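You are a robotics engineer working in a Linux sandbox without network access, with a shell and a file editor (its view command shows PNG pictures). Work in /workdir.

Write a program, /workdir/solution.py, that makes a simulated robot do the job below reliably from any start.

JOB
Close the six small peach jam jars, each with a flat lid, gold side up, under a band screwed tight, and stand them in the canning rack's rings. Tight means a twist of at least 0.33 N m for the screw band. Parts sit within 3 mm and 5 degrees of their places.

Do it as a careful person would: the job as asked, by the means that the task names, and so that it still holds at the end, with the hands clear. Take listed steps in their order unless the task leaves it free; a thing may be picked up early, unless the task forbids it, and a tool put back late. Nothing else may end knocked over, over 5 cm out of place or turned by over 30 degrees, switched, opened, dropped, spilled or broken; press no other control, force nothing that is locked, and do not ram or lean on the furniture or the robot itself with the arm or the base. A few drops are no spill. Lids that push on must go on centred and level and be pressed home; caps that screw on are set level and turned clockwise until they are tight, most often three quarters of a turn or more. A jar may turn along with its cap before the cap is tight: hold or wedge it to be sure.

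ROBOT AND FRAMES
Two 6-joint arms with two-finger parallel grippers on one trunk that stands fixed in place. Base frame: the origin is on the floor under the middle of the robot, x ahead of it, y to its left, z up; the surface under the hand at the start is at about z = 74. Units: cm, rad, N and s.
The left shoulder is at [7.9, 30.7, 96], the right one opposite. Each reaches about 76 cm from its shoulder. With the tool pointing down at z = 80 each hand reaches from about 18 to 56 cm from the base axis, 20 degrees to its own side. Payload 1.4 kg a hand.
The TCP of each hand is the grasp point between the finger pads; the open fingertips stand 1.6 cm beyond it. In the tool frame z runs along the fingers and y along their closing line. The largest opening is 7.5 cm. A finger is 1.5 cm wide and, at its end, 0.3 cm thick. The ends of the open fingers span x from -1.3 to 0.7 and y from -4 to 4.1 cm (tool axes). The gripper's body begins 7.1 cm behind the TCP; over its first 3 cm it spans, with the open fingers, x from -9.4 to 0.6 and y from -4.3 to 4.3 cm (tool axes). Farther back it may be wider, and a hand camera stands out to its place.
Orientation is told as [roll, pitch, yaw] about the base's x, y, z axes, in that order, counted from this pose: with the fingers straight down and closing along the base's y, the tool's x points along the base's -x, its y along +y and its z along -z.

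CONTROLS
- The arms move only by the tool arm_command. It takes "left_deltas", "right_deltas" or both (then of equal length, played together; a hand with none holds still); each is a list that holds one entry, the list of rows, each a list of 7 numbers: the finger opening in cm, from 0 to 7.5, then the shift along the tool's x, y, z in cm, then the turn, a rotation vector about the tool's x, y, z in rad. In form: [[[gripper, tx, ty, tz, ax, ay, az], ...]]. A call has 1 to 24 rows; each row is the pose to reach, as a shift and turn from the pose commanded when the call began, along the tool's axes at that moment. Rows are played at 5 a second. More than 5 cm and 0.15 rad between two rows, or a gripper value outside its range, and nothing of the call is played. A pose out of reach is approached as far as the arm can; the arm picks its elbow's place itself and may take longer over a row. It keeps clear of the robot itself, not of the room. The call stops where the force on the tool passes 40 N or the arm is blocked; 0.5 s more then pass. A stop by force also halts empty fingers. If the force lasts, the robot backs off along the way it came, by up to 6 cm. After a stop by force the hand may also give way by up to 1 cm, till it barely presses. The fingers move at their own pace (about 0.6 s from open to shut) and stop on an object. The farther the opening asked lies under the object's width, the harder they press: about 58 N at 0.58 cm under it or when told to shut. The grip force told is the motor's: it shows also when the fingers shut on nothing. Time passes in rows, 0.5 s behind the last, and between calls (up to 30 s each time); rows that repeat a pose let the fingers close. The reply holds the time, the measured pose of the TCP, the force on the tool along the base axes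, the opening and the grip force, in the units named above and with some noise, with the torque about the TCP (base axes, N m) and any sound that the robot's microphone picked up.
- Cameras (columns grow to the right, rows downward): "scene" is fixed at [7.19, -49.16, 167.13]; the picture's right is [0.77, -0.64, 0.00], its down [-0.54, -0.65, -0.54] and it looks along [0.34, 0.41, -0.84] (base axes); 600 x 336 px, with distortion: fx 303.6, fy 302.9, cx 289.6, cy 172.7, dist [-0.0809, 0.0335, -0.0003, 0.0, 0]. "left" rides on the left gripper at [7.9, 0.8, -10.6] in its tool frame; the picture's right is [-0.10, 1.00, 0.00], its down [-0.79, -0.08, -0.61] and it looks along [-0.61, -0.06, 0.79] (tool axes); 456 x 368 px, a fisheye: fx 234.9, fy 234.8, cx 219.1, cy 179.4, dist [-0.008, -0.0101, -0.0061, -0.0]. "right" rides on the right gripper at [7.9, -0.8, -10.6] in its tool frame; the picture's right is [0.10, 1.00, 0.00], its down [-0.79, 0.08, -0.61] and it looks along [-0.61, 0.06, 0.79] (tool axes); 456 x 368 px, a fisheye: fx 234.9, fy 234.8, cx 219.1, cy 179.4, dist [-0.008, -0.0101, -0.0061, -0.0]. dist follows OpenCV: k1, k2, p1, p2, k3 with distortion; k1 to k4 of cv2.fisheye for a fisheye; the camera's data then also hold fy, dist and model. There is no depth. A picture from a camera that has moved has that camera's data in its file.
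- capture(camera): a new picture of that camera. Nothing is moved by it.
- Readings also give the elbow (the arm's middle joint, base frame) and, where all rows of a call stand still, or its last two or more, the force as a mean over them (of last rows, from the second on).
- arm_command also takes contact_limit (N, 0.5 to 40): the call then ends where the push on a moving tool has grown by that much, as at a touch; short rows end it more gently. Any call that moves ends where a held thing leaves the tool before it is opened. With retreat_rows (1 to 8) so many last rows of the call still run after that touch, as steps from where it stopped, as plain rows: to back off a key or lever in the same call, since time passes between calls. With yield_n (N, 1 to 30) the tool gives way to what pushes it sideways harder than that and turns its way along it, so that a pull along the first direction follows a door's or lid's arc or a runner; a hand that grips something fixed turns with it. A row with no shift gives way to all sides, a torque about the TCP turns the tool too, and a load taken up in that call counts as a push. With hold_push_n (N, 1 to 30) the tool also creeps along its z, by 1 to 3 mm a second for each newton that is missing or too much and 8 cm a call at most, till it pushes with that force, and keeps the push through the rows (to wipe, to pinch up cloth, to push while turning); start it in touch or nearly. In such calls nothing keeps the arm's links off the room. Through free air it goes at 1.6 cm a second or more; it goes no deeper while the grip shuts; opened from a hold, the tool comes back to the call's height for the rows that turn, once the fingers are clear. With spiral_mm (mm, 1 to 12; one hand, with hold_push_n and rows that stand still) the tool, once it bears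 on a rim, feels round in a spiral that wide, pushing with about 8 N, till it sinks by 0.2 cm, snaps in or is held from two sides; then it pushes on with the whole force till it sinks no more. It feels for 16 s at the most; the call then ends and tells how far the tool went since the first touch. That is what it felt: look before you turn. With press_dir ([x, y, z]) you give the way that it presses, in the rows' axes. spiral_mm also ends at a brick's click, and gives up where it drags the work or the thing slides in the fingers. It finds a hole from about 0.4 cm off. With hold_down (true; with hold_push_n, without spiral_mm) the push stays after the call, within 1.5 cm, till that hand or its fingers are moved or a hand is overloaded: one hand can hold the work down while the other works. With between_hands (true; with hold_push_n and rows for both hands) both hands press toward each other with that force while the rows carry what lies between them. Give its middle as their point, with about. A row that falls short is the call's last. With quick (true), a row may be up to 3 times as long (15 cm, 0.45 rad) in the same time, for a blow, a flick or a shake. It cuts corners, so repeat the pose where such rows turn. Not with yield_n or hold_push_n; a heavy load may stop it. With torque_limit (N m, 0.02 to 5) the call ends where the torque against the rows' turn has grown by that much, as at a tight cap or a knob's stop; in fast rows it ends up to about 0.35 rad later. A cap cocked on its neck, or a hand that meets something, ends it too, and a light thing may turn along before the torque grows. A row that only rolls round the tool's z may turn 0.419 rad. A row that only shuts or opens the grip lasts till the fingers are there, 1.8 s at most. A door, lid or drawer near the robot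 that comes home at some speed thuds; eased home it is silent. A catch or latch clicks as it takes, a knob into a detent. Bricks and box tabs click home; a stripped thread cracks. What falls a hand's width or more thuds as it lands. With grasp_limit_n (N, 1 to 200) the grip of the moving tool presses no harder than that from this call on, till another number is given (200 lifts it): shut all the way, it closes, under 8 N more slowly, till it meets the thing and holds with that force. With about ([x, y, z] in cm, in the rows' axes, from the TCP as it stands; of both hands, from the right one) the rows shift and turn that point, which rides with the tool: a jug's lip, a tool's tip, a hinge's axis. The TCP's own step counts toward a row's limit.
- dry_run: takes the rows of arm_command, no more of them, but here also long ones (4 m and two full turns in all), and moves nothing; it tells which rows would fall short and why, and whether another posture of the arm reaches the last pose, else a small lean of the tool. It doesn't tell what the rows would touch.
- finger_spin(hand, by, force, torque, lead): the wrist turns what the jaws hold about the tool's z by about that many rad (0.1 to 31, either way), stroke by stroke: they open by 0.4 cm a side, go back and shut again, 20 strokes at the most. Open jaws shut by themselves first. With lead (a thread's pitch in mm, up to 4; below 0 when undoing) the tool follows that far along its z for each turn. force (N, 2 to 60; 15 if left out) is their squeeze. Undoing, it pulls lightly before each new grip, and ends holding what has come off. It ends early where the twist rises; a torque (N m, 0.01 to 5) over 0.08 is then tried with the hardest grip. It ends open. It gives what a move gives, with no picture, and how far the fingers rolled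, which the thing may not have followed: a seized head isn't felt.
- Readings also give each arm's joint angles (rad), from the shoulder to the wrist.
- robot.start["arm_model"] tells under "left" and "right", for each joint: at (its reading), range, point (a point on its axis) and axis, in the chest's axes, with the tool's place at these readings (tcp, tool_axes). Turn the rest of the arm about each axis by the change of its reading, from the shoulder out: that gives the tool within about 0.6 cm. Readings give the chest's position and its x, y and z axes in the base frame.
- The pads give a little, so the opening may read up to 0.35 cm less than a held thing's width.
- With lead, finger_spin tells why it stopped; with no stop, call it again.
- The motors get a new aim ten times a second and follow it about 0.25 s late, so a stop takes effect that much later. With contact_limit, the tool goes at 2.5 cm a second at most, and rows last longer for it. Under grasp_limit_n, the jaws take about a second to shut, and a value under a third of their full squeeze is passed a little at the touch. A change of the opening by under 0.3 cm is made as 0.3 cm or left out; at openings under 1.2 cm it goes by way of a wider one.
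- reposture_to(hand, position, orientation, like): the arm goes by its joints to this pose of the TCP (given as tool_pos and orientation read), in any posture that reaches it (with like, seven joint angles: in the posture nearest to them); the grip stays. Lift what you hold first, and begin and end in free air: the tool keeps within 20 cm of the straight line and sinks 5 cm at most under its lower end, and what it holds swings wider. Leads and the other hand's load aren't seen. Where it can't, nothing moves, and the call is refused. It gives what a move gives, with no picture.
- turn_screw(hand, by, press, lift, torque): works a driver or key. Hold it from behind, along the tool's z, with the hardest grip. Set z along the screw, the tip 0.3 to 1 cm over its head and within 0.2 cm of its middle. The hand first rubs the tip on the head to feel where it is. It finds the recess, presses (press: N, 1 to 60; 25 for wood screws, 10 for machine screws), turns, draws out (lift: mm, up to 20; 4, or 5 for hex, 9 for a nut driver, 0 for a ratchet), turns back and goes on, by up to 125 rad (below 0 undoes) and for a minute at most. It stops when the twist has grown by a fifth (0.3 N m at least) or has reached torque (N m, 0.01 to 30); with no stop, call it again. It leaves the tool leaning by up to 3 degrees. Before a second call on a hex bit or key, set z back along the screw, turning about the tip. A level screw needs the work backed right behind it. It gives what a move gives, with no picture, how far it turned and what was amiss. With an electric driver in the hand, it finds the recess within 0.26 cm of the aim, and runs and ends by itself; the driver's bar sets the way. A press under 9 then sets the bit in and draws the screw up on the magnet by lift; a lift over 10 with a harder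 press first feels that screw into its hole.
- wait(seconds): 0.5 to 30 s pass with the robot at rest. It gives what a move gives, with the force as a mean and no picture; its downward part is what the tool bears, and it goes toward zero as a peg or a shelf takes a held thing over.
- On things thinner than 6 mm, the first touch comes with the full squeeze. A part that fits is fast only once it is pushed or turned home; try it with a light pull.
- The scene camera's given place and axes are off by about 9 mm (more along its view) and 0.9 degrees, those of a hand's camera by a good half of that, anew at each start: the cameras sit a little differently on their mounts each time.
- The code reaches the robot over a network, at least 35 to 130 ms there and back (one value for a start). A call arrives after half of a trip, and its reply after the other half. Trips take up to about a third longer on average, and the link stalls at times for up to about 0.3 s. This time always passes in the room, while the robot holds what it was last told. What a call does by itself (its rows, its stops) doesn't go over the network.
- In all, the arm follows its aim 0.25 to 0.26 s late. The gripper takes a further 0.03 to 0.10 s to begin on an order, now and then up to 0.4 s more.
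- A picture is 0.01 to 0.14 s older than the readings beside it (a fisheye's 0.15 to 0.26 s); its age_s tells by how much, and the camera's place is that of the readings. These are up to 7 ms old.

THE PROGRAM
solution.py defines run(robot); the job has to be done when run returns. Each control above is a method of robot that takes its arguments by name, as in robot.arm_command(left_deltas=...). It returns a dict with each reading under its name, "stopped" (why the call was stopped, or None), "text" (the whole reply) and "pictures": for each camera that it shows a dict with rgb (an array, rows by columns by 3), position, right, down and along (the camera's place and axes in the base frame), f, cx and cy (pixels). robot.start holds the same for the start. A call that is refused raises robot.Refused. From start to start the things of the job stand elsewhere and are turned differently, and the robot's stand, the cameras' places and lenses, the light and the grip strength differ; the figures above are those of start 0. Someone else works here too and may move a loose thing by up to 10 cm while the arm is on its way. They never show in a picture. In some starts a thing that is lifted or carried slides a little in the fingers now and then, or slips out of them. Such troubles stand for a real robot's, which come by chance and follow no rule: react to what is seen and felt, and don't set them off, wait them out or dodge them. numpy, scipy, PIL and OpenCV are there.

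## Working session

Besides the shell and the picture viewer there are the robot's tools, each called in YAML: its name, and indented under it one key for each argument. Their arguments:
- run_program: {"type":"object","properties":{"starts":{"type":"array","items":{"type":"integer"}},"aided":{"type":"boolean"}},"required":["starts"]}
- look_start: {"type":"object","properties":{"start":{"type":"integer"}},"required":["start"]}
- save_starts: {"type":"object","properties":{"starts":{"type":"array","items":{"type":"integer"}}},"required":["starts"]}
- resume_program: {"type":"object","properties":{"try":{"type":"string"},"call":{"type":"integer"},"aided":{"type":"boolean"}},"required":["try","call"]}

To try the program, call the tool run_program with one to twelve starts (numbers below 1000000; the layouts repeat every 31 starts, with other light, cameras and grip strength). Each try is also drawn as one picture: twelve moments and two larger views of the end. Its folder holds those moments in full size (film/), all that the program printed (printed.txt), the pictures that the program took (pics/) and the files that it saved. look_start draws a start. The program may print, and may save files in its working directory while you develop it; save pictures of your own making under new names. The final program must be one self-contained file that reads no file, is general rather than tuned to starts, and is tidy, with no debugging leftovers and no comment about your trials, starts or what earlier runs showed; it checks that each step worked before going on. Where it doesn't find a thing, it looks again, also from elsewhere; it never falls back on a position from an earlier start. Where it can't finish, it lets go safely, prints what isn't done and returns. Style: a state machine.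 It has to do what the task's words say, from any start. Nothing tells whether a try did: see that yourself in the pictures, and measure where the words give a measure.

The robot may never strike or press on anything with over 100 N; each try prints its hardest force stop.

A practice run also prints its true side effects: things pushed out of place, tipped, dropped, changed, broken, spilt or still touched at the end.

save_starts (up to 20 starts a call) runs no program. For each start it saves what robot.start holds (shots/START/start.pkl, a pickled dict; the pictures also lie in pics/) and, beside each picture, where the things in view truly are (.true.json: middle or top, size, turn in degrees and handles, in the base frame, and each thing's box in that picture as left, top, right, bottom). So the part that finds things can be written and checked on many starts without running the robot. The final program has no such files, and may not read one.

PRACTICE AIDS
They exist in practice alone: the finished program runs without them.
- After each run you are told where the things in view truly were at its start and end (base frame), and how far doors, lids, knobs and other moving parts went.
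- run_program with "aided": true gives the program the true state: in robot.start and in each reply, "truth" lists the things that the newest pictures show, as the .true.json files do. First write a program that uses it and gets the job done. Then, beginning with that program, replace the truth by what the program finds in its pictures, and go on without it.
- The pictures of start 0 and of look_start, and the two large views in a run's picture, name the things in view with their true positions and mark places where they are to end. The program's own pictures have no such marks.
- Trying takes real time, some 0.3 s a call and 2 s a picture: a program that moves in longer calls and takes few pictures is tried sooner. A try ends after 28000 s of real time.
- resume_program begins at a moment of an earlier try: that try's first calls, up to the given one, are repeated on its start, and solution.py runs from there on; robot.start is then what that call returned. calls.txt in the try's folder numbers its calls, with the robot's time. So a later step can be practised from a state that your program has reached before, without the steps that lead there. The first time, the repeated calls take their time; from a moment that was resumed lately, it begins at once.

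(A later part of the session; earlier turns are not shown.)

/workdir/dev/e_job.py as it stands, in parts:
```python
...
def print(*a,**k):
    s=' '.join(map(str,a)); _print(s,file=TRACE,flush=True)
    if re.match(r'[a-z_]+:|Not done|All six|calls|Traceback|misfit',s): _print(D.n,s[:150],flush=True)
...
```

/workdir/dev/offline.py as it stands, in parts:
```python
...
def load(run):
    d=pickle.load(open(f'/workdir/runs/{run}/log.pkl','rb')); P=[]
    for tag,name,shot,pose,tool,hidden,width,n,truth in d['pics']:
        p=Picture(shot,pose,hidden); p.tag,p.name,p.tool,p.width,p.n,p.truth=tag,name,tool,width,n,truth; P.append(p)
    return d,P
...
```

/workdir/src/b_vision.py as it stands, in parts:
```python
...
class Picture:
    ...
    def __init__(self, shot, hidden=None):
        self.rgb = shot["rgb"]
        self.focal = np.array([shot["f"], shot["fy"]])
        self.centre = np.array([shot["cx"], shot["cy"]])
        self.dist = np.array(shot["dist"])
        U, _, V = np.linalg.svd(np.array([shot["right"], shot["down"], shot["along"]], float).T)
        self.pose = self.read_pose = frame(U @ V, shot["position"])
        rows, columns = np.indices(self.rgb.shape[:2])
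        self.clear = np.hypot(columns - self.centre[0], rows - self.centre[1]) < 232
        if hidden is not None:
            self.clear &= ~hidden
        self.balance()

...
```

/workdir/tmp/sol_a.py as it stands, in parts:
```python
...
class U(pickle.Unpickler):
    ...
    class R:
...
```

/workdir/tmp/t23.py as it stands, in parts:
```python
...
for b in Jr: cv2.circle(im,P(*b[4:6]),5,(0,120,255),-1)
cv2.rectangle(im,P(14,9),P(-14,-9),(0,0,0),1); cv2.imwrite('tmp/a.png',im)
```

run_program:
  starts: [13,31,32,39,41,46,47,48,50,75,69,80]
  aided: false

```text
start 13: the program ran to its end; ended at 2637 s after 1435 calls; force stops 0; side effects: none; picture: runs/049_start13/film.png
truly, at the start (base frame, cm): canning rack middle [33.8, 11.2, 75.6], turned 178.0 degrees; small peach jam jar middle [31.3, 55.8, 78.9], turned -106.0 degrees; flat jam lid middle [33.5, -7.5, 76.0], turned 180.0 degrees; small peach jam jar middle [19.6, 27.1, 78.9], turned 100.0 degrees; flat jam lid middle [33.5, -17.5, 76.0], turned 180.0 degrees; small peach jam jar middle [43.3, 46.8, 78.9], turned 3.0 degrees; flat jam lid middle [33.5, -27.5, 76.0], turned 180.0 degrees; small peach jam jar middle [51.4, 61.3, 78.9], turned -115.0 degrees; flat jam lid middle [43.5, -7.5, 76.0], turned 180.0 degrees; small peach jam jar middle [45.3, 30.8, 78.9], turned 112.0 degrees; flat jam lid middle [43.5, -17.5, 76.0], turned 180.0 degrees; small peach jam jar middle [54.3, 42.0, 78.9], turned -170.0 degrees; flat jam lid middle [43.5, -27.5, 76.0], turned 180.0 degrees; screw band middle [53.2, -16.6, 74.8], turned -12.0 degrees; screw band middle [29.4, 38.0, 74.8], turned -18.0 degrees; screw band middle [23.8, -17.8, 74.8], turned -24.0 degrees
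truly, at the end (base frame, cm): canning rack middle [33.8, 11.2, 75.6], turned 178.0 degrees; small peach jam jar middle [24.3, 16.3, 79.4], turned 155.0 degrees; flat jam lid middle [34.0, 16.1, 84.3], turned 64.0 degrees; small peach jam jar middle [43.6, 15.5, 79.4], turned 113.0 degrees; flat jam lid middle [43.1, 6.0, 84.3], turned 70.0 degrees; small peach jam jar middle [34.1, 16.1, 79.4], turned -152.0 degrees; flat jam lid middle [23.9, 6.9, 84.3], turned 169.0 degrees; small peach jam jar middle [43.1, 6.0, 79.4], turned -60.0 degrees; flat jam lid middle [24.2, 16.3, 84.3], turned -160.0 degrees; small peach jam jar middle [33.6, 6.4, 79.4], turned 164.0 degrees; flat jam lid middle [33.6, 6.4, 84.3], turned -141.0 degrees; screw band middle [34.1, 16.1, 83.9], turned -103.0 degrees; screw band middle [33.6, 6.4, 83.9], turned -136.0 degrees; screw band middle [43.1, 6.0, 83.9], turned 116.0 degrees; screw band middle [24.3, 16.3, 83.9], turned -49.0 degrees; screw band middle [43.6, 15.5, 83.9], turned 144.0 degrees
All six jars are closed tight and stand in the rack.

start 31: the program ran to its end; ended at 2341 s after 1315 calls; force stops 0; side effects: none; picture: runs/049_start31/film.png
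truly, at the start (base frame, cm): canning rack middle [51.3, 3.7, 75.6], turned -88.0 degrees; small peach jam jar middle [43.5, 56.7, 78.9], turned 111.0 degrees; flat jam lid middle [42.4, -21.0, 76.0], turned -178.0 degrees; small peach jam jar middle [72.5, 40.2, 78.9], turned -143.0 degrees; flat jam lid middle [42.7, -31.0, 76.0], turned -178.0 degrees; small peach jam jar middle [37.0, 28.5, 78.9], turned 84.0 degrees; flat jam lid middle [43.0, -41.0, 76.0], turned -178.0 degrees; small peach jam jar middle [60.8, 51.6, 78.9], turned 48.0 degrees; flat jam lid middle [52.4, -20.7, 76.0], turned -178.0 degrees; small peach jam jar middle [49.4, 27.3, 78.9], turned 119.0 degrees; flat jam lid middle [52.7, -30.7, 76.0], turned -178.0 degrees; small peach jam jar middle [61.7, 30.3, 78.9], turned -105.0 degrees; flat jam lid middle [53.0, -40.7, 76.0], turned -178.0 degrees; screw band middle [31.4, -6.5, 74.8], turned 176.0 degrees; screw band middle [52.5, 40.7, 74.8], turned 164.0 degrees; screw band middle [31.6, -17.4, 74.8], turned 177.0 degrees
truly, at the end (base frame, cm): canning rack middle [51.3, 3.7, 75.6], turned -88.0 degrees; small peach jam jar middle [46.2, 13.3, 79.4], turned -51.0 degrees; flat jam lid middle [55.9, 13.5, 84.3], turned 148.0 degrees; small peach jam jar middle [46.6, 3.7, 79.4], turned 73.0 degrees; flat jam lid middle [56.3, -6.0, 84.3], turned 103.0 degrees; small peach jam jar middle [56.3, -6.0, 79.4], turned -94.0 degrees; flat jam lid middle [56.2, 3.9, 84.3], turned 157.0 degrees; small peach jam jar middle [46.8, -6.1, 79.4], turned -147.0 degrees; flat jam lid middle [46.6, 3.6, 84.3], turned 132.0 degrees; small peach jam jar middle [55.8, 13.6, 79.4], turned 0.0 degrees; flat jam lid middle [46.2, 13.3, 84.3],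 turned 157.0 degrees; small peach jam jar middle [56.2, 3.9, 79.4], turned 122.0 degrees; flat jam lid middle [46.8, -6.1, 84.3], turned 122.0 degrees; screw band middle [56.2, 3.9, 83.9], turned -162.0 degrees; screw band middle [46.6, 3.7, 83.9], turned 117.0 degrees; screw band middle [55.8, 13.6, 83.9], turned -124.0 degrees
All six jars are closed tight and stand in the rack.

start 32: the program ran to its end; ended at 2389 s after 1302 calls; force stops 0; side effects: none; picture: runs/049_start32/film.png
truly, at the start (base frame, cm): canning rack middle [55.3, 13.9, 75.6], turned -92.0 degrees; small peach jam jar middle [48.9, 67.7, 78.9], turned -177.0 degrees; flat jam lid middle [49.9, -12.9, 76.0], turned -157.0 degrees; small peach jam jar middle [56.4, 49.6, 78.9], turned 75.0 degrees; flat jam lid middle [53.9, -22.1, 76.0], turned -157.0 degrees; small peach jam jar middle [35.6, 18.1, 78.9], turned -60.0 degrees; flat jam lid middle [57.8, -31.3, 76.0], turned -157.0 degrees; small peach jam jar middle [63.6, 64.4, 78.9], turned 80.0 degrees; flat jam lid middle [59.1, -8.9, 76.0], turned -157.0 degrees; small peach jam jar middle [62.0, 37.5, 78.9], turned -158.0 degrees; flat jam lid middle [63.1, -18.1, 76.0], turned -157.0 degrees; small peach jam jar middle [52.2, 37.4, 78.9], turned -3.0 degrees; flat jam lid middle [67.0, -27.3, 76.0], turned -157.0 degrees; screw band middle [35.5, -8.3, 74.8], turned 175.0 degrees; screw band middle [35.9, 33.7, 74.8], turned -51.0 degrees; screw band middle [38.0, 2.0, 74.8], turned 16.0 degrees
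truly, at the end (base frame, cm): canning rack middle [55.3, 13.9, 75.6], turned -92.0 degrees; small peach jam jar middle [50.5, 14.0, 79.4], turned 19.0 degrees; flat jam lid middle [60.5, 23.5, 84.3], turned 156.0 degrees; small peach jam jar middle [50.8, 23.7, 79.4], turned -58.0 degrees; flat jam lid middle [60.2, 13.8, 84.3], turned 149.0 degrees; small peach jam jar middle [60.5, 23.5, 79.4], turned -143.0 degrees; flat jam lid middle [59.7, 4.2, 84.3], turned 160.0 degrees; small peach jam jar middle [50.3, 4.3, 79.4], turned -89.0 degrees; flat jam lid middle [50.8, 23.7, 84.3], turned 160.0 degrees; small peach jam jar middle [59.7, 4.2, 79.4], turned 69.0 degrees; flat jam lid middle [50.5, 14.0, 84.3], turned 167.0 degrees; small peach jam jar middle [60.2, 13.8, 79.4], turned -130.0 degrees; flat jam lid middle [50.3, 4.4, 84.3], turned 154.0 degrees; screw band middle [60.2, 13.8, 83.9], turned -160.0 degrees; screw band middle [50.8, 23.7, 83.9], turned -66.0 degrees; screw band middle [59.7, 4.2, 83.9], turned 33.0 degrees
All six jars are closed tight and stand in the rack.

start 39: the program ran to its end; ended at 2405 s after 1305 calls; force stops 0; side effects: none; picture: runs/049_start39/film.png
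truly, at the start (base frame, cm): canning rack middle [44.8, 2.9, 75.6], turned 179.0 degrees; small peach jam jar middle [50.6, 56.9, 78.9], turned -178.0 degrees; flat jam lid middle [49.8, -22.8, 76.0], turned -158.0 degrees; small peach jam jar middle [51.6, 36.7, 78.9], turned -120.0 degrees; flat jam lid middle [53.5, -32.1, 76.0], turned -158.0 degrees; small peach jam jar middle [66.0, 32.6, 78.9], turned -88.0 degrees; flat jam lid middle [57.2, -41.3, 76.0], turned -158.0 degrees; small peach jam jar middle [72.4, 43.9, 78.9], turned -59.0 degrees; flat jam lid middle [59.1, -19.1, 76.0], turned -158.0 degrees; small peach jam jar middle [47.8, 20.1, 78.9], turned -139.0 degrees; flat jam lid middle [62.8, -28.3, 76.0], turned -158.0 degrees; small peach jam jar middle [62.5, 20.0, 78.9], turned 151.0 degrees; flat jam lid middle [66.5, -37.6, 76.0], turned -158.0 degrees; screw band middle [39.1, -16.0, 74.8], turned -180.0 degrees; screw band middle [36.2, 29.5, 74.8], turned 84.0 degrees; screw band middle [38.6, -26.7, 74.8], turned 154.0 degrees
truly, at the end (base frame, cm): canning rack middle [44.8, 2.9, 75.6], turned 179.0 degrees; flat jam lid middle [54.7, 7.5, 84.3], turned 168.0 degrees; flat jam lid middle [54.2, -2.2, 84.3], turned 130.0 degrees; flat jam lid middle [44.9, 7.8, 84.3], turned 151.0 degrees; small peach jam jar middle [35.0, -1.6, 79.4], turned 118.0 degrees; flat jam lid middle [44.7, -1.9, 84.3], turned 117.0 degrees; small peach jam jar middle [54.6, 7.5, 79.4], turned 141.0 degrees; flat jam lid middle [35.3, 7.9, 84.3], turned 149.0 degrees; small peach jam jar middle [54.2, -2.2, 79.4], turned 46.0 degrees; screw band middle [44.9, 7.8, 83.9], turned -160.0 degrees; screw band middle [44.7, -1.9, 83.9], turned 84.0 degrees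; screw band middle [54.6, 7.5, 83.9], turned -128.0 degrees; screw band middle [35.3, 8.0, 83.9], turned 26.0 degrees; screw band middle [54.2, -2.2, 83.9], turned -176.0 degrees
put_band: the band has moved
stand_in_rack: stopped in row 8 (right hand): the held thing left the tool; the commanded pose is now the measured one
All six jars are closed tight and stand in the rack.

start 41: the program ran to its end; ended at 2209 s after 1149 calls; force stops 0; side effects: none; picture: runs/049_start41/film.png
truly, at the start (base frame, cm): canning rack middle [43.4, 9.0, 75.6], turned -1.0 degrees; small peach jam jar middle [46.5, 52.9, 78.9], turned -151.0 degrees; flat jam lid middle [44.4, -18.7, 76.0], turned 167.0 degrees; small peach jam jar middle [42.9, 37.3, 78.9], turned -178.0 degrees; flat jam lid middle [42.1, -28.4, 76.0], turned 167.0 degrees; small peach jam jar middle [46.3, 27.1, 78.9], turned 88.0 degrees; flat jam lid middle [39.9, -38.2, 76.0], turned 167.0 degrees; small peach jam jar middle [65.9, 47.4, 78.9], turned -37.0 degrees; flat jam lid middle [54.1, -20.9, 76.0], turned 167.0 degrees; small peach jam jar middle [52.5, 39.9, 78.9], turned 180.0 degrees; flat jam lid middle [51.9, -30.6, 76.0], turned 167.0 degrees; small peach jam jar middle [62.9, 28.5, 78.9], turned -150.0 degrees; flat jam lid middle [49.7, -40.4, 76.0], turned 167.0 degrees; screw band middle [27.4, -8.0, 74.8], turned 34.0 degrees; screw band middle [33.3, 24.0, 74.8], turned -175.0 degrees; screw band middle [48.2, -7.7, 74.8], turned 157.0 degrees
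truly, at the end (base frame, cm): canning rack middle [43.4, 9.0, 75.6], turned -1.0 degrees; small peach jam jar middle [33.6, 14.0, 79.4], turned 45.0 degrees; flat jam lid middle [53.0, 4.1, 84.3], turned 122.0 degrees; small peach jam jar middle [53.1, 13.6, 79.4], turned -33.0 degrees; small peach jam jar middle [33.6, 4.4, 79.4], turned 169.0 degrees; flat jam lid middle [33.6, 4.4, 84.3], turned 118.0 degrees; flat jam lid middle [33.6, 14.0, 84.3], turned 138.0 degrees; small peach jam jar middle [43.3, 4.2, 79.4], turned 63.0 degrees; flat jam lid middle [43.4, 4.2, 84.3], turned 145.0 degrees; screw band middle [53.0, 4.1, 83.9], turned 51.0 degrees; screw band middle [43.3, 4.2, 83.9], turned -138.0 degrees; screw band middle [33.6, 14.0, 83.9], turned 150.0 degrees; screw band middle [53.1, 13.6, 83.9], turned 20.0 degrees; screw band middle [33.6, 4.4, 83.9], turned -146.0 degrees; lid board middle [47.0, -29.5, 74.9], turned -103.0 degrees
shift: the open jar has moved
All six jars are closed tight and stand in the rack.

start 46: the program ran to its end; ended at 2241 s after 1210 calls; force stops 0; side effects: none; picture: runs/049_start46/film.png
truly, at the start (base frame, cm): canning rack middle [49.8, 19.8, 75.6], turned -94.0 degrees; small peach jam jar middle [57.7, 56.9, 78.9], turned -162.0 degrees; flat jam lid middle [48.1, -5.6, 76.0], turned -174.0 degrees; small peach jam jar middle [66.1, 67.9, 78.9], turned 38.0 degrees; flat jam lid middle [49.1, -15.5, 76.0], turned -174.0 degrees; small peach jam jar middle [31.0, 12.6, 78.9], turned 126.0 degrees; flat jam lid middle [50.2, -25.5, 76.0], turned -174.0 degrees; small peach jam jar middle [59.6, 44.1, 78.9], turned -22.0 degrees; flat jam lid middle [58.0, -4.5, 76.0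], turned -174.0 degrees; small peach jam jar middle [46.8, 70.5, 78.9], turned -176.0 degrees; flat jam lid middle [59.1, -14.5, 76.0], turned -174.0 degrees; small peach jam jar middle [39.1, 46.3, 78.9], turned 41.0 degrees; flat jam lid middle [60.2, -24.4, 76.0], turned -174.0 degrees; screw band middle [32.6, -0.3, 74.8], turned -48.0 degrees; screw band middle [30.4, 29.8, 74.8], turned 28.0 degrees; screw band middle [37.1, -13.5, 74.8], turned 178.0 degrees
truly, at the end (base frame, cm): canning rack middle [49.8, 19.8, 75.6], turned -94.0 degrees; small peach jam jar middle [45.7, 29.8, 79.4], turned 56.0 degrees; flat jam lid middle [54.0, 9.9, 84.3], turned 115.0 degrees; small peach jam jar middle [44.4, 10.5, 79.4], turned -138.0 degrees; small peach jam jar middle [55.3, 29.2, 79.4], turned 51.0 degrees; flat jam lid middle [55.4, 29.2, 84.3], turned 164.0 degrees; small peach jam jar middle [54.0, 9.9, 79.4], turned -165.0 degrees; flat jam lid middle [44.4, 10.5, 84.3], turned 137.0 degrees; small peach jam jar middle [45.1, 20.2, 79.4], turned 22.0 degrees; screw band middle [54.0, 9.9, 83.9], turned -29.0 degrees; screw band middle [45.1, 20.2, 83.9], turned 166.0 degrees; screw band middle [55.3, 29.2, 83.9], turned 27.0 degrees; screw band middle [44.4, 10.5, 83.9], turned 43.0 degrees
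shift: the open jar has moved
All six jars are closed tight and stand in the rack.

start 47: the program ran to its end; ended at 2166 s after 1174 calls; force stops 0; side effects: none; picture: runs/049_start47/film.png
truly, at the start (base frame, cm): canning rack middle [43.9, 4.8, 75.6], turned -90.0 degrees; small peach jam jar middle [47.7, 55.6, 78.9], turned 179.0 degrees; flat jam lid middle [43.4, -19.0, 76.0], turned -174.0 degrees; small peach jam jar middle [63.6, 48.6, 78.9], turned 21.0 degrees; flat jam lid middle [44.5, -29.0, 76.0], turned -174.0 degrees; small peach jam jar middle [41.7, 45.5, 78.9], turned -113.0 degrees; flat jam lid middle [45.5, -38.9, 76.0], turned -174.0 degrees; small peach jam jar middle [62.3, 24.8, 78.9], turned 83.0 degrees; flat jam lid middle [53.4, -18.0, 76.0], turned -174.0 degrees; small peach jam jar middle [53.4, 40.2, 78.9], turned 1.0 degrees; flat jam lid middle [54.4, -27.9, 76.0], turned -174.0 degrees; small peach jam jar middle [45.9, 28.0, 78.9], turned 179.0 degrees; flat jam lid middle [55.5, -37.9, 76.0], turned -174.0 degrees; screw band middle [29.9, -17.4, 74.8], turned -166.0 degrees; screw band middle [27.6, -4.0, 74.8], turned -49.0 degrees; screw band middle [29.5, -28.3, 74.8], turned 3.0 degrees
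truly, at the end (base frame, cm): canning rack middle [43.9, 4.8, 75.6], turned -90.0 degrees; small peach jam jar middle [39.2, 4.9, 79.4], turned -5.0 degrees; small peach jam jar middle [39.1, -5.1, 79.4], turned -143.0 degrees; small peach jam jar middle [48.7, 14.5, 79.4], turned -46.0 degrees; flat jam lid middle [39.2, 4.9, 84.3], turned 112.0 degrees; flat jam lid middle [39.2, -5.1, 84.3], turned 126.0 degrees; screw band middle [39.0, 14.4, 83.9], turned -34.0 degrees; screw band middle [39.2, 4.9, 83.9], turned -52.0 degrees; screw band middle [39.1, -5.1, 83.9], turned 10.0 degrees; lid board middle [49.4, -28.5, 74.9], turned -84.0 degrees
shift: the open jar has moved
All six jars are closed tight and stand in the rack.

start 48: the program ran to its end; ended at 2246 s after 1228 calls; force stops 0; side effects: none; picture: runs/049_start48/film.png
truly, at the start (base frame, cm): canning rack middle [48.5, -0.9, 75.6], turned -89.0 degrees; small peach jam jar middle [50.4, 42.5, 78.9], turned 120.0 degrees; flat jam lid middle [50.6, -25.9, 76.0], turned 179.0 degrees; small peach jam jar middle [39.0, 30.4, 78.9], turned 72.0 degrees; flat jam lid middle [50.6, -35.9, 76.0], turned 179.0 degrees; small peach jam jar middle [64.6, 28.1, 78.9], turned 172.0 degrees; flat jam lid middle [50.5, -45.9, 76.0], turned 179.0 degrees; small peach jam jar middle [67.4, 42.9, 78.9], turned -19.0 degrees; flat jam lid middle [60.6, -26.0, 76.0], turned 179.0 degrees; small peach jam jar middle [52.2, 31.0, 78.9], turned -179.0 degrees; flat jam lid middle [60.6, -36.0, 76.0], turned 179.0 degrees; small peach jam jar middle [53.3, 21.9, 78.9], turned 178.0 degrees; flat jam lid middle [60.5, -46.0, 76.0], turned 179.0 degrees; screw band middle [32.1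, -11.8, 74.8], turned 25.0 degrees; screw band middle [32.9, 1.8, 74.8], turned -178.0 degrees; screw band middle [38.8, -26.6, 74.8], turned -96.0 degrees
truly, at the end (base frame, cm): canning rack middle [48.5, -0.9, 75.6], turned -89.0 degrees; flat jam lid middle [53.3, -1.0, 84.3], turned 108.0 degrees; small peach jam jar middle [43.5, 8.7, 79.4], turned 42.0 degrees; flat jam lid middle [53.5, -10.5, 84.3], turned 115.0 degrees; small peach jam jar middle [53.4, -10.5, 79.4], turned 2.0 degrees; flat jam lid middle [43.8, -10.6, 84.3], turned 127.0 degrees; screw band middle [53.3, -1.0, 83.9], turned 16.0 degrees; screw band middle [53.4, -10.5, 83.9], turned -80.0 degrees; screw band middle [43.8, -10.6, 83.9], turned -79.0 degrees; lid board middle [55.6, -36.0, 74.9], turned -91.0 degrees
put_band: the band has moved
All six jars are closed tight and stand in the rack.

start 50: the program ran to its end; ended at 2421 s after 1340 calls; force stops 0; side effects: none; picture: runs/049_start50/film.png
truly, at the start (base frame, cm): canning rack middle [44.1, -2.1, 75.6], turned 179.0 degrees; small peach jam jar middle [50.7, 34.9, 78.9], turned 179.0 degrees; flat jam lid middle [55.5, -25.9, 76.0], turned -180.0 degrees; small peach jam jar middle [67.5, 27.9, 78.9], turned 145.0 degrees; flat jam lid middle [55.6, -35.9, 76.0], turned -180.0 degrees; small peach jam jar middle [47.3, 14.2, 78.9], turned -160.0 degrees; flat jam lid middle [55.6, -45.9, 76.0], turned -180.0 degrees; small peach jam jar middle [77.9, 36.0, 78.9], turned 86.0 degrees; flat jam lid middle [65.5, -25.9, 76.0], turned -180.0 degrees; small peach jam jar middle [56.7, 46.8, 78.9], turned 103.0 degrees; flat jam lid middle [65.6, -35.9, 76.0], turned -180.0 degrees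; small peach jam jar middle [32.9, 29.5, 78.9], turned 11.0 degrees; flat jam lid middle [65.6, -45.9, 76.0], turned -180.0 degrees; screw band middle [36.8, -19.4, 74.8], turned -7.0 degrees; screw band middle [34.1, 16.5, 74.8], turned 24.0 degrees; screw band middle [35.8, -38.5, 74.8], turned 171.0 degrees
truly, at the end (base frame, cm): canning rack middle [44.1, -2.1, 75.6], turned 179.0 degrees; small peach jam jar middle [44.2, 2.7, 79.4], turned 48.0 degrees; flat jam lid middle [53.9, 2.4, 84.3], turned 99.0 degrees; small peach jam jar middle [44.1, -6.9, 79.4], turned -3.0 degrees; flat jam lid middle [53.7, -7.0, 84.3], turned 106.0 degrees; small peach jam jar middle [53.9, 2.5, 79.4], turned 76.0 degrees; flat jam lid middle [44.3, 2.7, 84.3], turned 138.0 degrees; small peach jam jar middle [34.4, -6.6, 79.4], turned -51.0 degrees; flat jam lid middle [44.1, -7.0, 84.3], turned 102.0 degrees; small peach jam jar middle [34.4, 3.0, 79.4], turned -52.0 degrees; flat jam lid middle [34.5, 3.0, 84.3], turned 131.0 degrees; small peach jam jar middle [53.7, -7.0, 79.4], turned -165.0 degrees; flat jam lid middle [34.4, -6.6, 84.3], turned 130.0 degrees; screw band middle [53.7, -7.0, 83.9], turned -1.0 degrees; screw band middle [44.1, -6.9, 83.9], turned -17.0 degrees; screw band middle [53.9, 2.5, 83.9], turned -143.0 degrees
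shift: the open jar has moved
All six jars are closed tight and stand in the rack.

start 75: the program ran to its end; ended at 2501 s after 1325 calls; force stops 0; side effects: none; picture: runs/049_start75/film.png
truly, at the start (base frame, cm): canning rack middle [33.8, 11.2, 75.6], turned 178.0 degrees; small peach jam jar middle [31.3, 55.8, 78.9], turned -106.0 degrees; flat jam lid middle [33.5, -7.5, 76.0], turned 180.0 degrees; small peach jam jar middle [19.6, 27.1, 78.9], turned 100.0 degrees; flat jam lid middle [33.5, -17.5, 76.0], turned 180.0 degrees; small peach jam jar middle [43.3, 46.8, 78.9], turned 3.0 degrees; flat jam lid middle [33.5, -27.5, 76.0], turned 180.0 degrees; small peach jam jar middle [51.4, 61.3, 78.9], turned -115.0 degrees; flat jam lid middle [43.5, -7.5, 76.0], turned 180.0 degrees; small peach jam jar middle [45.3, 30.8, 78.9], turned 112.0 degrees; flat jam lid middle [43.5, -17.5, 76.0], turned 180.0 degrees; small peach jam jar middle [54.3, 42.0, 78.9], turned -170.0 degrees; flat jam lid middle [43.5, -27.5, 76.0], turned 180.0 degrees; screw band middle [53.2, -16.6, 74.8], turned -12.0 degrees; screw band middle [29.4, 38.0, 74.8], turned -18.0 degrees; screw band middle [23.8, -17.8, 74.8], turned -24.0 degrees
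truly, at the end (base frame, cm): canning rack middle [33.7, 11.2, 75.6], turned 178.0 degrees; flat jam lid middle [43.2, 5.9, 84.3], turned 128.0 degrees; small peach jam jar middle [22.3, -9.8, 78.9], turned 99.0 degrees; flat jam lid middle [43.5, 15.6, 84.3], turned 93.0 degrees; small peach jam jar middle [43.2, 6.0, 79.4], turned -156.0 degrees; flat jam lid middle [30.7, -31.7, 74.9], turned -140.0 degrees; small peach jam jar middle [24.1, 16.3, 79.4], turned 133.0 degrees; flat jam lid middle [24.1, 16.4, 84.3], turned 130.0 degrees; small peach jam jar middle [43.5, 15.6, 79.4], turned -29.0 degrees; flat jam lid middle [33.9, 16.0, 84.3], turned 159.0 degrees; screw band middle [33.9, 15.9, 83.9], turned -20.0 degrees; screw band middle [43.2, 6.0, 83.9], turned 34.0 degrees; screw band middle [24.1, 16.3, 83.9], turned 166.0 degrees; screw band middle [43.5, 15.6, 83.9], turned 108.0 degrees; screw band middle [28.3, 66.3, 74.8], turned 8.0 degrees; lid board middle [38.7, -17.5, 74.9], turned -89.0 degrees
put_lid: the lid is not where it was
put_lid: the lid is not where it was
put_lid: the right hand has met something
Not done: 1 of the jars are not closed tight, 1 do not stand in the rack.

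start 69: the program ran to its end; ended at 2592 s after 1354 calls; force stops 0; side effects: none; picture: runs/049_start69/film.png
truly, at the start (base frame, cm): canning rack middle [38.5, 5.0, 75.6], turned -90.0 degrees; small peach jam jar middle [60.6, 34.2, 78.9], turned -25.0 degrees; flat jam lid middle [36.4, -16.2, 76.0], turned 179.0 degrees; small peach jam jar middle [33.7, 40.1, 78.9], turned -178.0 degrees; flat jam lid middle [36.2, -26.1, 76.0], turned 179.0 degrees; small peach jam jar middle [20.3, 19.1, 78.9], turned -60.0 degrees; flat jam lid middle [35.9, -36.1, 76.0], turned 179.0 degrees; small peach jam jar middle [55.2, 48.9, 78.9], turned -123.0 degrees; flat jam lid middle [46.4, -16.4, 76.0], turned 179.0 degrees; small peach jam jar middle [52.8, 19.1, 78.9], turned -1.0 degrees; flat jam lid middle [46.2, -26.4, 76.0], turned 179.0 degrees; small peach jam jar middle [37.3, 29.5, 78.9], turned -120.0 degrees; flat jam lid middle [45.9, -36.4, 76.0], turned 179.0 degrees; screw band middle [22.9, -4.9, 74.8], turned 13.0 degrees; screw band middle [22.2, 32.6, 74.8], turned 15.0 degrees; screw band middle [21.3, -30.8, 74.8], turned 148.0 degrees
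truly, at the end (base frame, cm): canning rack middle [38.5, 5.0, 75.6], turned -90.0 degrees; small peach jam jar middle [33.8, 5.0, 79.4], turned 169.0 degrees; flat jam lid middle [43.3, -4.5, 84.3], turned 122.0 degrees; small peach jam jar middle [33.7, 14.6, 79.4], turned -9.0 degrees; flat jam lid middle [43.3, 14.7, 84.3], turned -139.0 degrees; small peach jam jar middle [43.3, 14.7, 79.4], turned 23.0 degrees; flat jam lid middle [43.4, 5.0, 84.3], turned -167.0 degrees; small peach jam jar middle [33.7, -4.7, 79.4], turned 51.0 degrees; flat jam lid middle [33.7, -4.7, 84.3], turned 158.0 degrees; small peach jam jar middle [43.2, -4.6, 79.4], turned -169.0 degrees; flat jam lid middle [33.6, 14.7, 84.3], turned 172.0 degrees; small peach jam jar middle [43.4, 5.0, 79.4], turned 103.0 degrees; flat jam lid middle [33.8, 4.9, 84.3], turned 176.0 degrees; screw band middle [43.2, -4.6, 83.9], turned -120.0 degrees; screw band middle [33.7, 14.6, 83.9], turned -20.0 degrees; screw band middle [43.3, 14.7, 83.9], turned -84.0 degrees
shift: the left hand does not hold the open jar
All six jars are closed tight and stand in the rack.

start 80: the program ran to its end; ended at 2664 s after 1456 calls; force stops 0; side effects: none; picture: runs/049_start80/film.png
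truly, at the start (base frame, cm): canning rack middle [40.3, 13.6, 75.6], turned -90.0 degrees; small peach jam jar middle [31.9, 64.7, 78.9], turned 119.0 degrees; flat jam lid middle [33.1, -13.2, 76.0], turned -171.0 degrees; small peach jam jar middle [22.2, 47.0, 78.9], turned -147.0 degrees; flat jam lid middle [34.6, -23.1, 76.0], turned -171.0 degrees; small peach jam jar middle [33.7, 39.7, 78.9], turned -167.0 degrees; flat jam lid middle [36.2, -33.0, 76.0], turned -171.0 degrees; small peach jam jar middle [49.7, 56.4, 78.9], turned 2.0 degrees; flat jam lid middle [43.0, -11.7, 76.0], turned -171.0 degrees; small peach jam jar middle [62.3, 44.8, 78.9], turned -121.0 degrees; flat jam lid middle [44.5, -21.6, 76.0], turned -171.0 degrees; small peach jam jar middle [48.3, 39.0, 78.9], turned -164.0 degrees; flat jam lid middle [46.1, -31.5, 76.0], turned -171.0 degrees; screw band middle [20.1, 1.8, 74.8], turned -95.0 degrees; screw band middle [21.1, 35.4, 74.8], turned -170.0 degrees; screw band middle [23.2, -16.3, 74.8], turned 101.0 degrees
truly, at the end (base frame, cm): canning rack middle [40.3, 13.6, 75.6], turned -90.0 degrees; small peach jam jar middle [35.4, 4.0, 79.4], turned -13.0 degrees; small peach jam jar middle [45.1, 13.6, 79.4], turned 139.0 degrees; flat jam lid middle [45.1, 23.3, 84.3], turned -88.0 degrees; small peach jam jar middle [45.2, 23.3, 79.4], turned -176.0 degrees; small peach jam jar middle [35.5, 13.7, 79.4], turned -164.0 degrees; small peach jam jar middle [35.5, 23.3, 79.4], turned 80.0 degrees; flat jam lid middle [35.5, 23.3, 84.3], turned 169.0 degrees; flat jam lid middle [35.4, 13.7, 84.3], turned 113.0 degrees; screw band middle [35.5, 13.7, 83.9], turned 180.0 degrees; screw band middle [35.5, 23.3, 83.9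], turned 176.0 degrees; screw band middle [45.2, 23.3, 83.9], turned -62.0 degrees; lid board middle [39.6, -22.4, 74.9], turned -81.0 degrees
shift: the band has moved
shift: the left arm finds no free way
All six jars are closed tight and stand in the rack.
```

```bash
cd /workdir; cp solution.py bak/solution_049.py; ls runs/049_start75 runs/049_start75/pics | head -30; cat runs/049_start75/printed.txt; sed -n 1,10p runs/049_start75/calls.txt | cut -c1-250; cat tmp/final.py
```

```text
runs/049_start75:
calls.txt
film
film.png
pics
printed.txt
solution.py

runs/049_start75/pics:
000_left.json
000_left.png
000_right.json
000_right.png
000_scene.json
000_scene.png
005_left.json
005_left.png
008_left.json
008_left.png
010_left.json
010_left.png
013_left.json
013_left.png
015_left.json
015_left.png
018_left.json
018_left.png
020_left.json
020_left.png
023_left.json
put_lid: the lid is not where it was
put_lid: the lid is not where it was
put_lid: the right hand has met something
Not done: 1 of the jars are not closed tight, 1 do not stand in the rack.
1 2.4 s arm_command
2 5.4 s arm_command
3 8.9 s arm_command
4 9.5 s capture
5 11.9 s arm_command
6 12.5 s capture
7 14.9 s arm_command
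8 15.4 s capture
9 18.1 s arm_command
10 18.6 s capture
# final.py runs: jars' offsets from the rings by the last truth in the pictures
exec(open('dev/offline.py').read())
for run in sys.argv[1:]:
    d=loadrun(run); P=[p for p in d['pics'] if p[6]]; seen={}; rack=None
    for p in P[-14:]:
        for t in p[6]:
            if 'rack' in t['name']: rack=t
    if rack is None: print(run,'no rack'); continue
    best=None
    jars=[]
    for p in P[::-1][:14]:
        for t in p[6]:
            if 'jam jar' in t['name'] and all(gap(np.array(t['centre']),j)>3 for j in jars): jars.append(np.array(t['centre']))
    out=[]
    for dy in (-.5,0,.5):
        rings=apply(frame(rot([0,0,np.radians(rack['yaw']+dy)]),rack['centre']),RINGS)
        out.append([min(gap(r,j) for r in rings) for j in jars])
    out=np.array(out); print(run,np.sort(out[1])[::-1],'worst case %.2f'%out.max())
```

View /workdir/runs/049_start75/film.png

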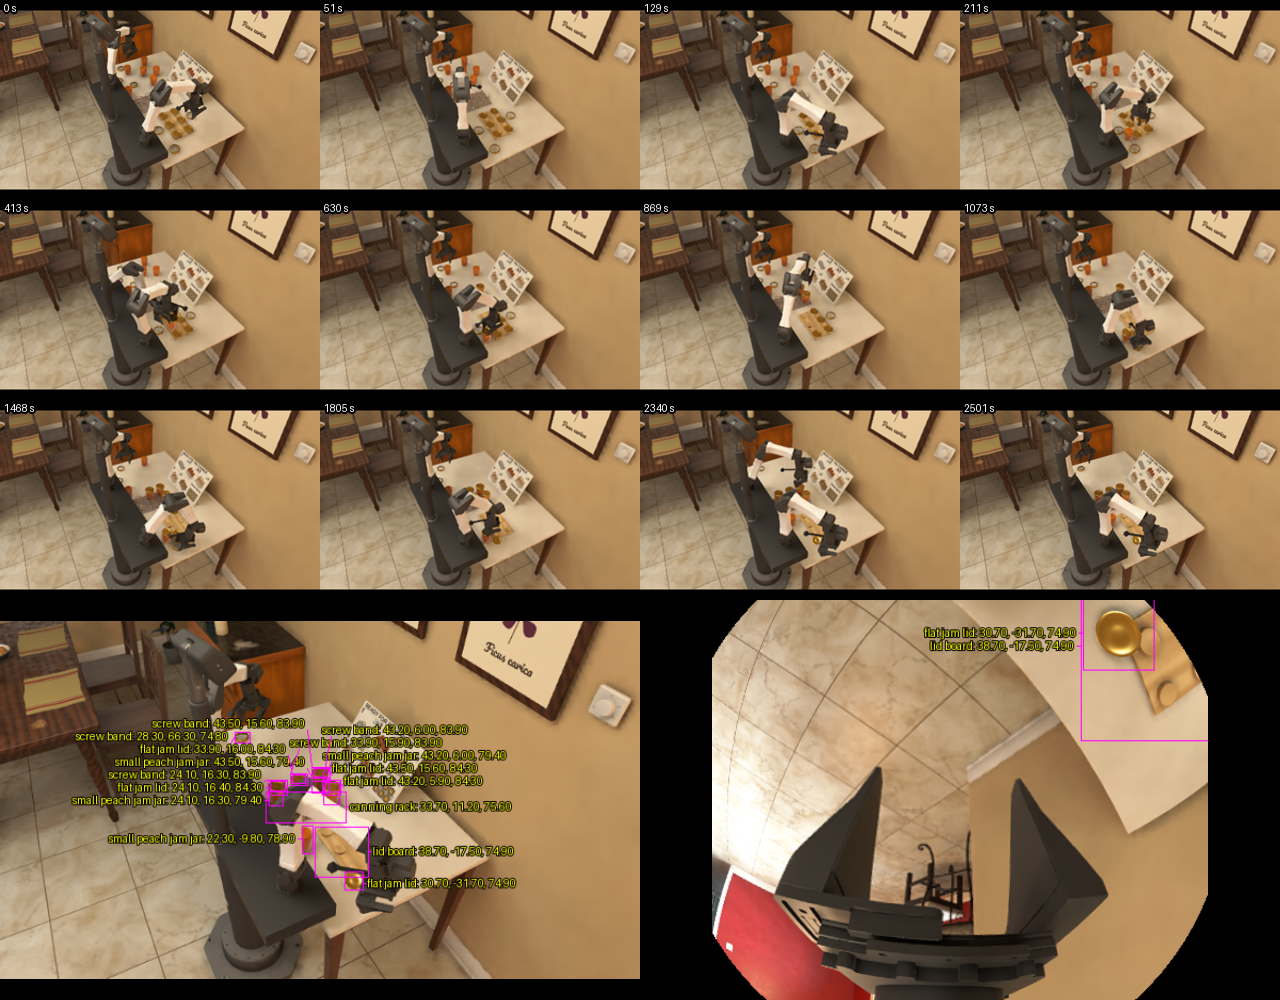

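```bash
cd /workdir && cat > tmp/lidtrack.py <<'EOF'
# lidtrack.py run x y z: crops round a place in all pictures of a plain run that see it from near by (camera data as read)
exec(open('dev/offline.py').read())
run=sys.argv[1]; P=np.array(list(map(float,sys.argv[2:5]))); a,b=map(int,sys.argv[5:7]); size=int(sys.argv[7]) if len(sys.argv)>7 else 60
fs=sorted((x for x in glob.glob(f'runs/{run}/pics/*_*.json') if 'true' not in x and 'scene' not in x),key=lambda x:int(x.split('/')[-1].split('_')[0]))
ims=[]
for f in fs:
    n=int(f.split('/')[-1].split('_')[0])
    if not a<=n<=b: continue
    s=json.load(open(f)); R=np.array([s['right'],s['down'],s['along']]); c=R@(P-np.array(s['position']))
    th=np.arctan2(np.hypot(c[0],c[1]),c[2])
    if th>0.85 or np.linalg.norm(c)>45: continue
    u=np.array([s['cx'],s['cy']])+s['f']*th*c[:2]/np.hypot(c[0],c[1])
    im=cv2.imread(f[:-4]+'png'); im=cv2.getRectSubPix(im,(2*size,2*size),u.tolist()); im=cv2.resize(im,(160,160),interpolation=cv2.INTER_AREA)
    cv2.putText(im,f"{n}{f.split('_')[-1][0]}",(2,14),0,.5,(255,255,255),2); cv2.putText(im,f"{n}{f.split('_')[-1][0]}",(2,14),0,.5,(0,0,0),1); ims.append(im)
print(len(ims)); k=max(1,int(np.ceil(len(ims)/48))); ims=ims[::k]
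while len(ims)%8: ims.append(np.zeros_like(ims[0]))
cv2.imwrite('tmp/a.png',np.vstack([np.hstack(ims[i:i+8]) for i in range(0,len(ims),8)]))
EOF
python3 tmp/lidtrack.py 049_start75 33.5 -27.5 76 0 2000 75; ls runs/049_start75/pics | grep -c png; ls runs/049_start75/pics | sort -n | tail -3
```

```text
96
241
1396_right.png
1398_right.json
1398_right.png
```

View /workdir/tmp/a.png

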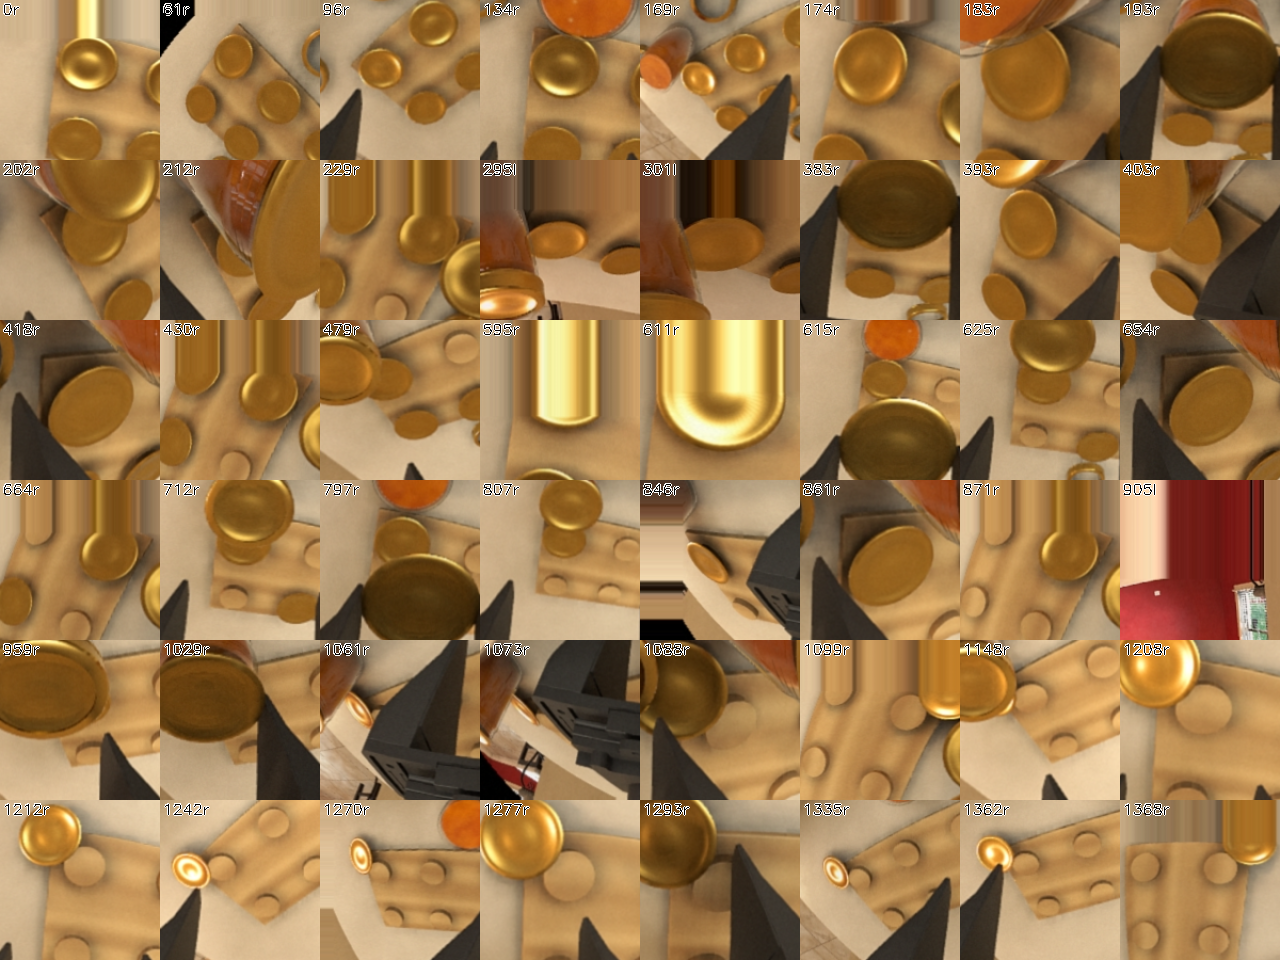

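```bash
cd /workdir && python3 tmp/lidtrack.py 049_start75 33.5 -27.5 76 870 1065 110; python3 - <<'EOF'
import json,glob,numpy as np
np.set_printoptions(precision=1,suppress=True)
fs=sorted((x for x in glob.glob('/workdir/runs/049_start75/pics/*_*.json') if 'true' not in x and 'scene' not in x),key=lambda x:int(x.split('/')[-1].split('_')[0]))
for f in fs:
    n=int(f.split('/')[-1].split('_')[0])
    if 940<n<1075:
        s=json.load(open(f)); print(f.split('/')[-1],np.array(s['position']),np.array(s['along']))
EOF
```

```text
10
956_right.json [ 17.9 -29.3 103.7] [ 0.6  0.1 -0.8]
959_right.json [ 17.3 -25.5  95.1] [ 0.7 -0.3 -0.7]
968_right.json [29.2 -4.5 96.8] [ 0.4  0.6 -0.7]
979_right.json [ 27.1  -5.5 107.2] [ 0.4  0.6 -0.7]
984_left.json [32.9 59.6 88.5] [1.  0.  0.1]
989_left.json [37.7 60.9 84.6] [1.  0.  0.1]
1013_right.json [ 38.6 -13.2  96.1] [ 0.5  0.4 -0.8]
1017_right.json [ 37.5 -13.7  89.1] [ 0.5  0.4 -0.8]
1023_right.json [ 37.2 -14.2  89. ] [ 0.5  0.4 -0.8]
1025_right.json [ 20.1 -25.8 104.5] [ 0.6 -0.2 -0.8]
1029_right.json [ 16.2 -25.1  96.1] [ 0.6 -0.2 -0.8]
1036_right.json [ 15.  -29.4 110.2] [ 0.6  0.1 -0.8]
1039_left.json [17.4 49.4 95. ] [ 0.5 -0.  -0.9]
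1041_left.json [15.8 49.8 89.8] [ 0.5 -0.  -0.9]
1047_left.json [15.2 49.7 90.1] [ 0.5 -0.  -0.9]
1061_right.json [23.1 -3.  97. ] [ 0.3 -0.2 -0.9]
1064_right.json [21.2 -2.5 90.4] [ 0.3 -0.2 -0.9]
1073_right.json [19.2 -1.5 90.9] [ 0.3 -0.2 -0.9]
```

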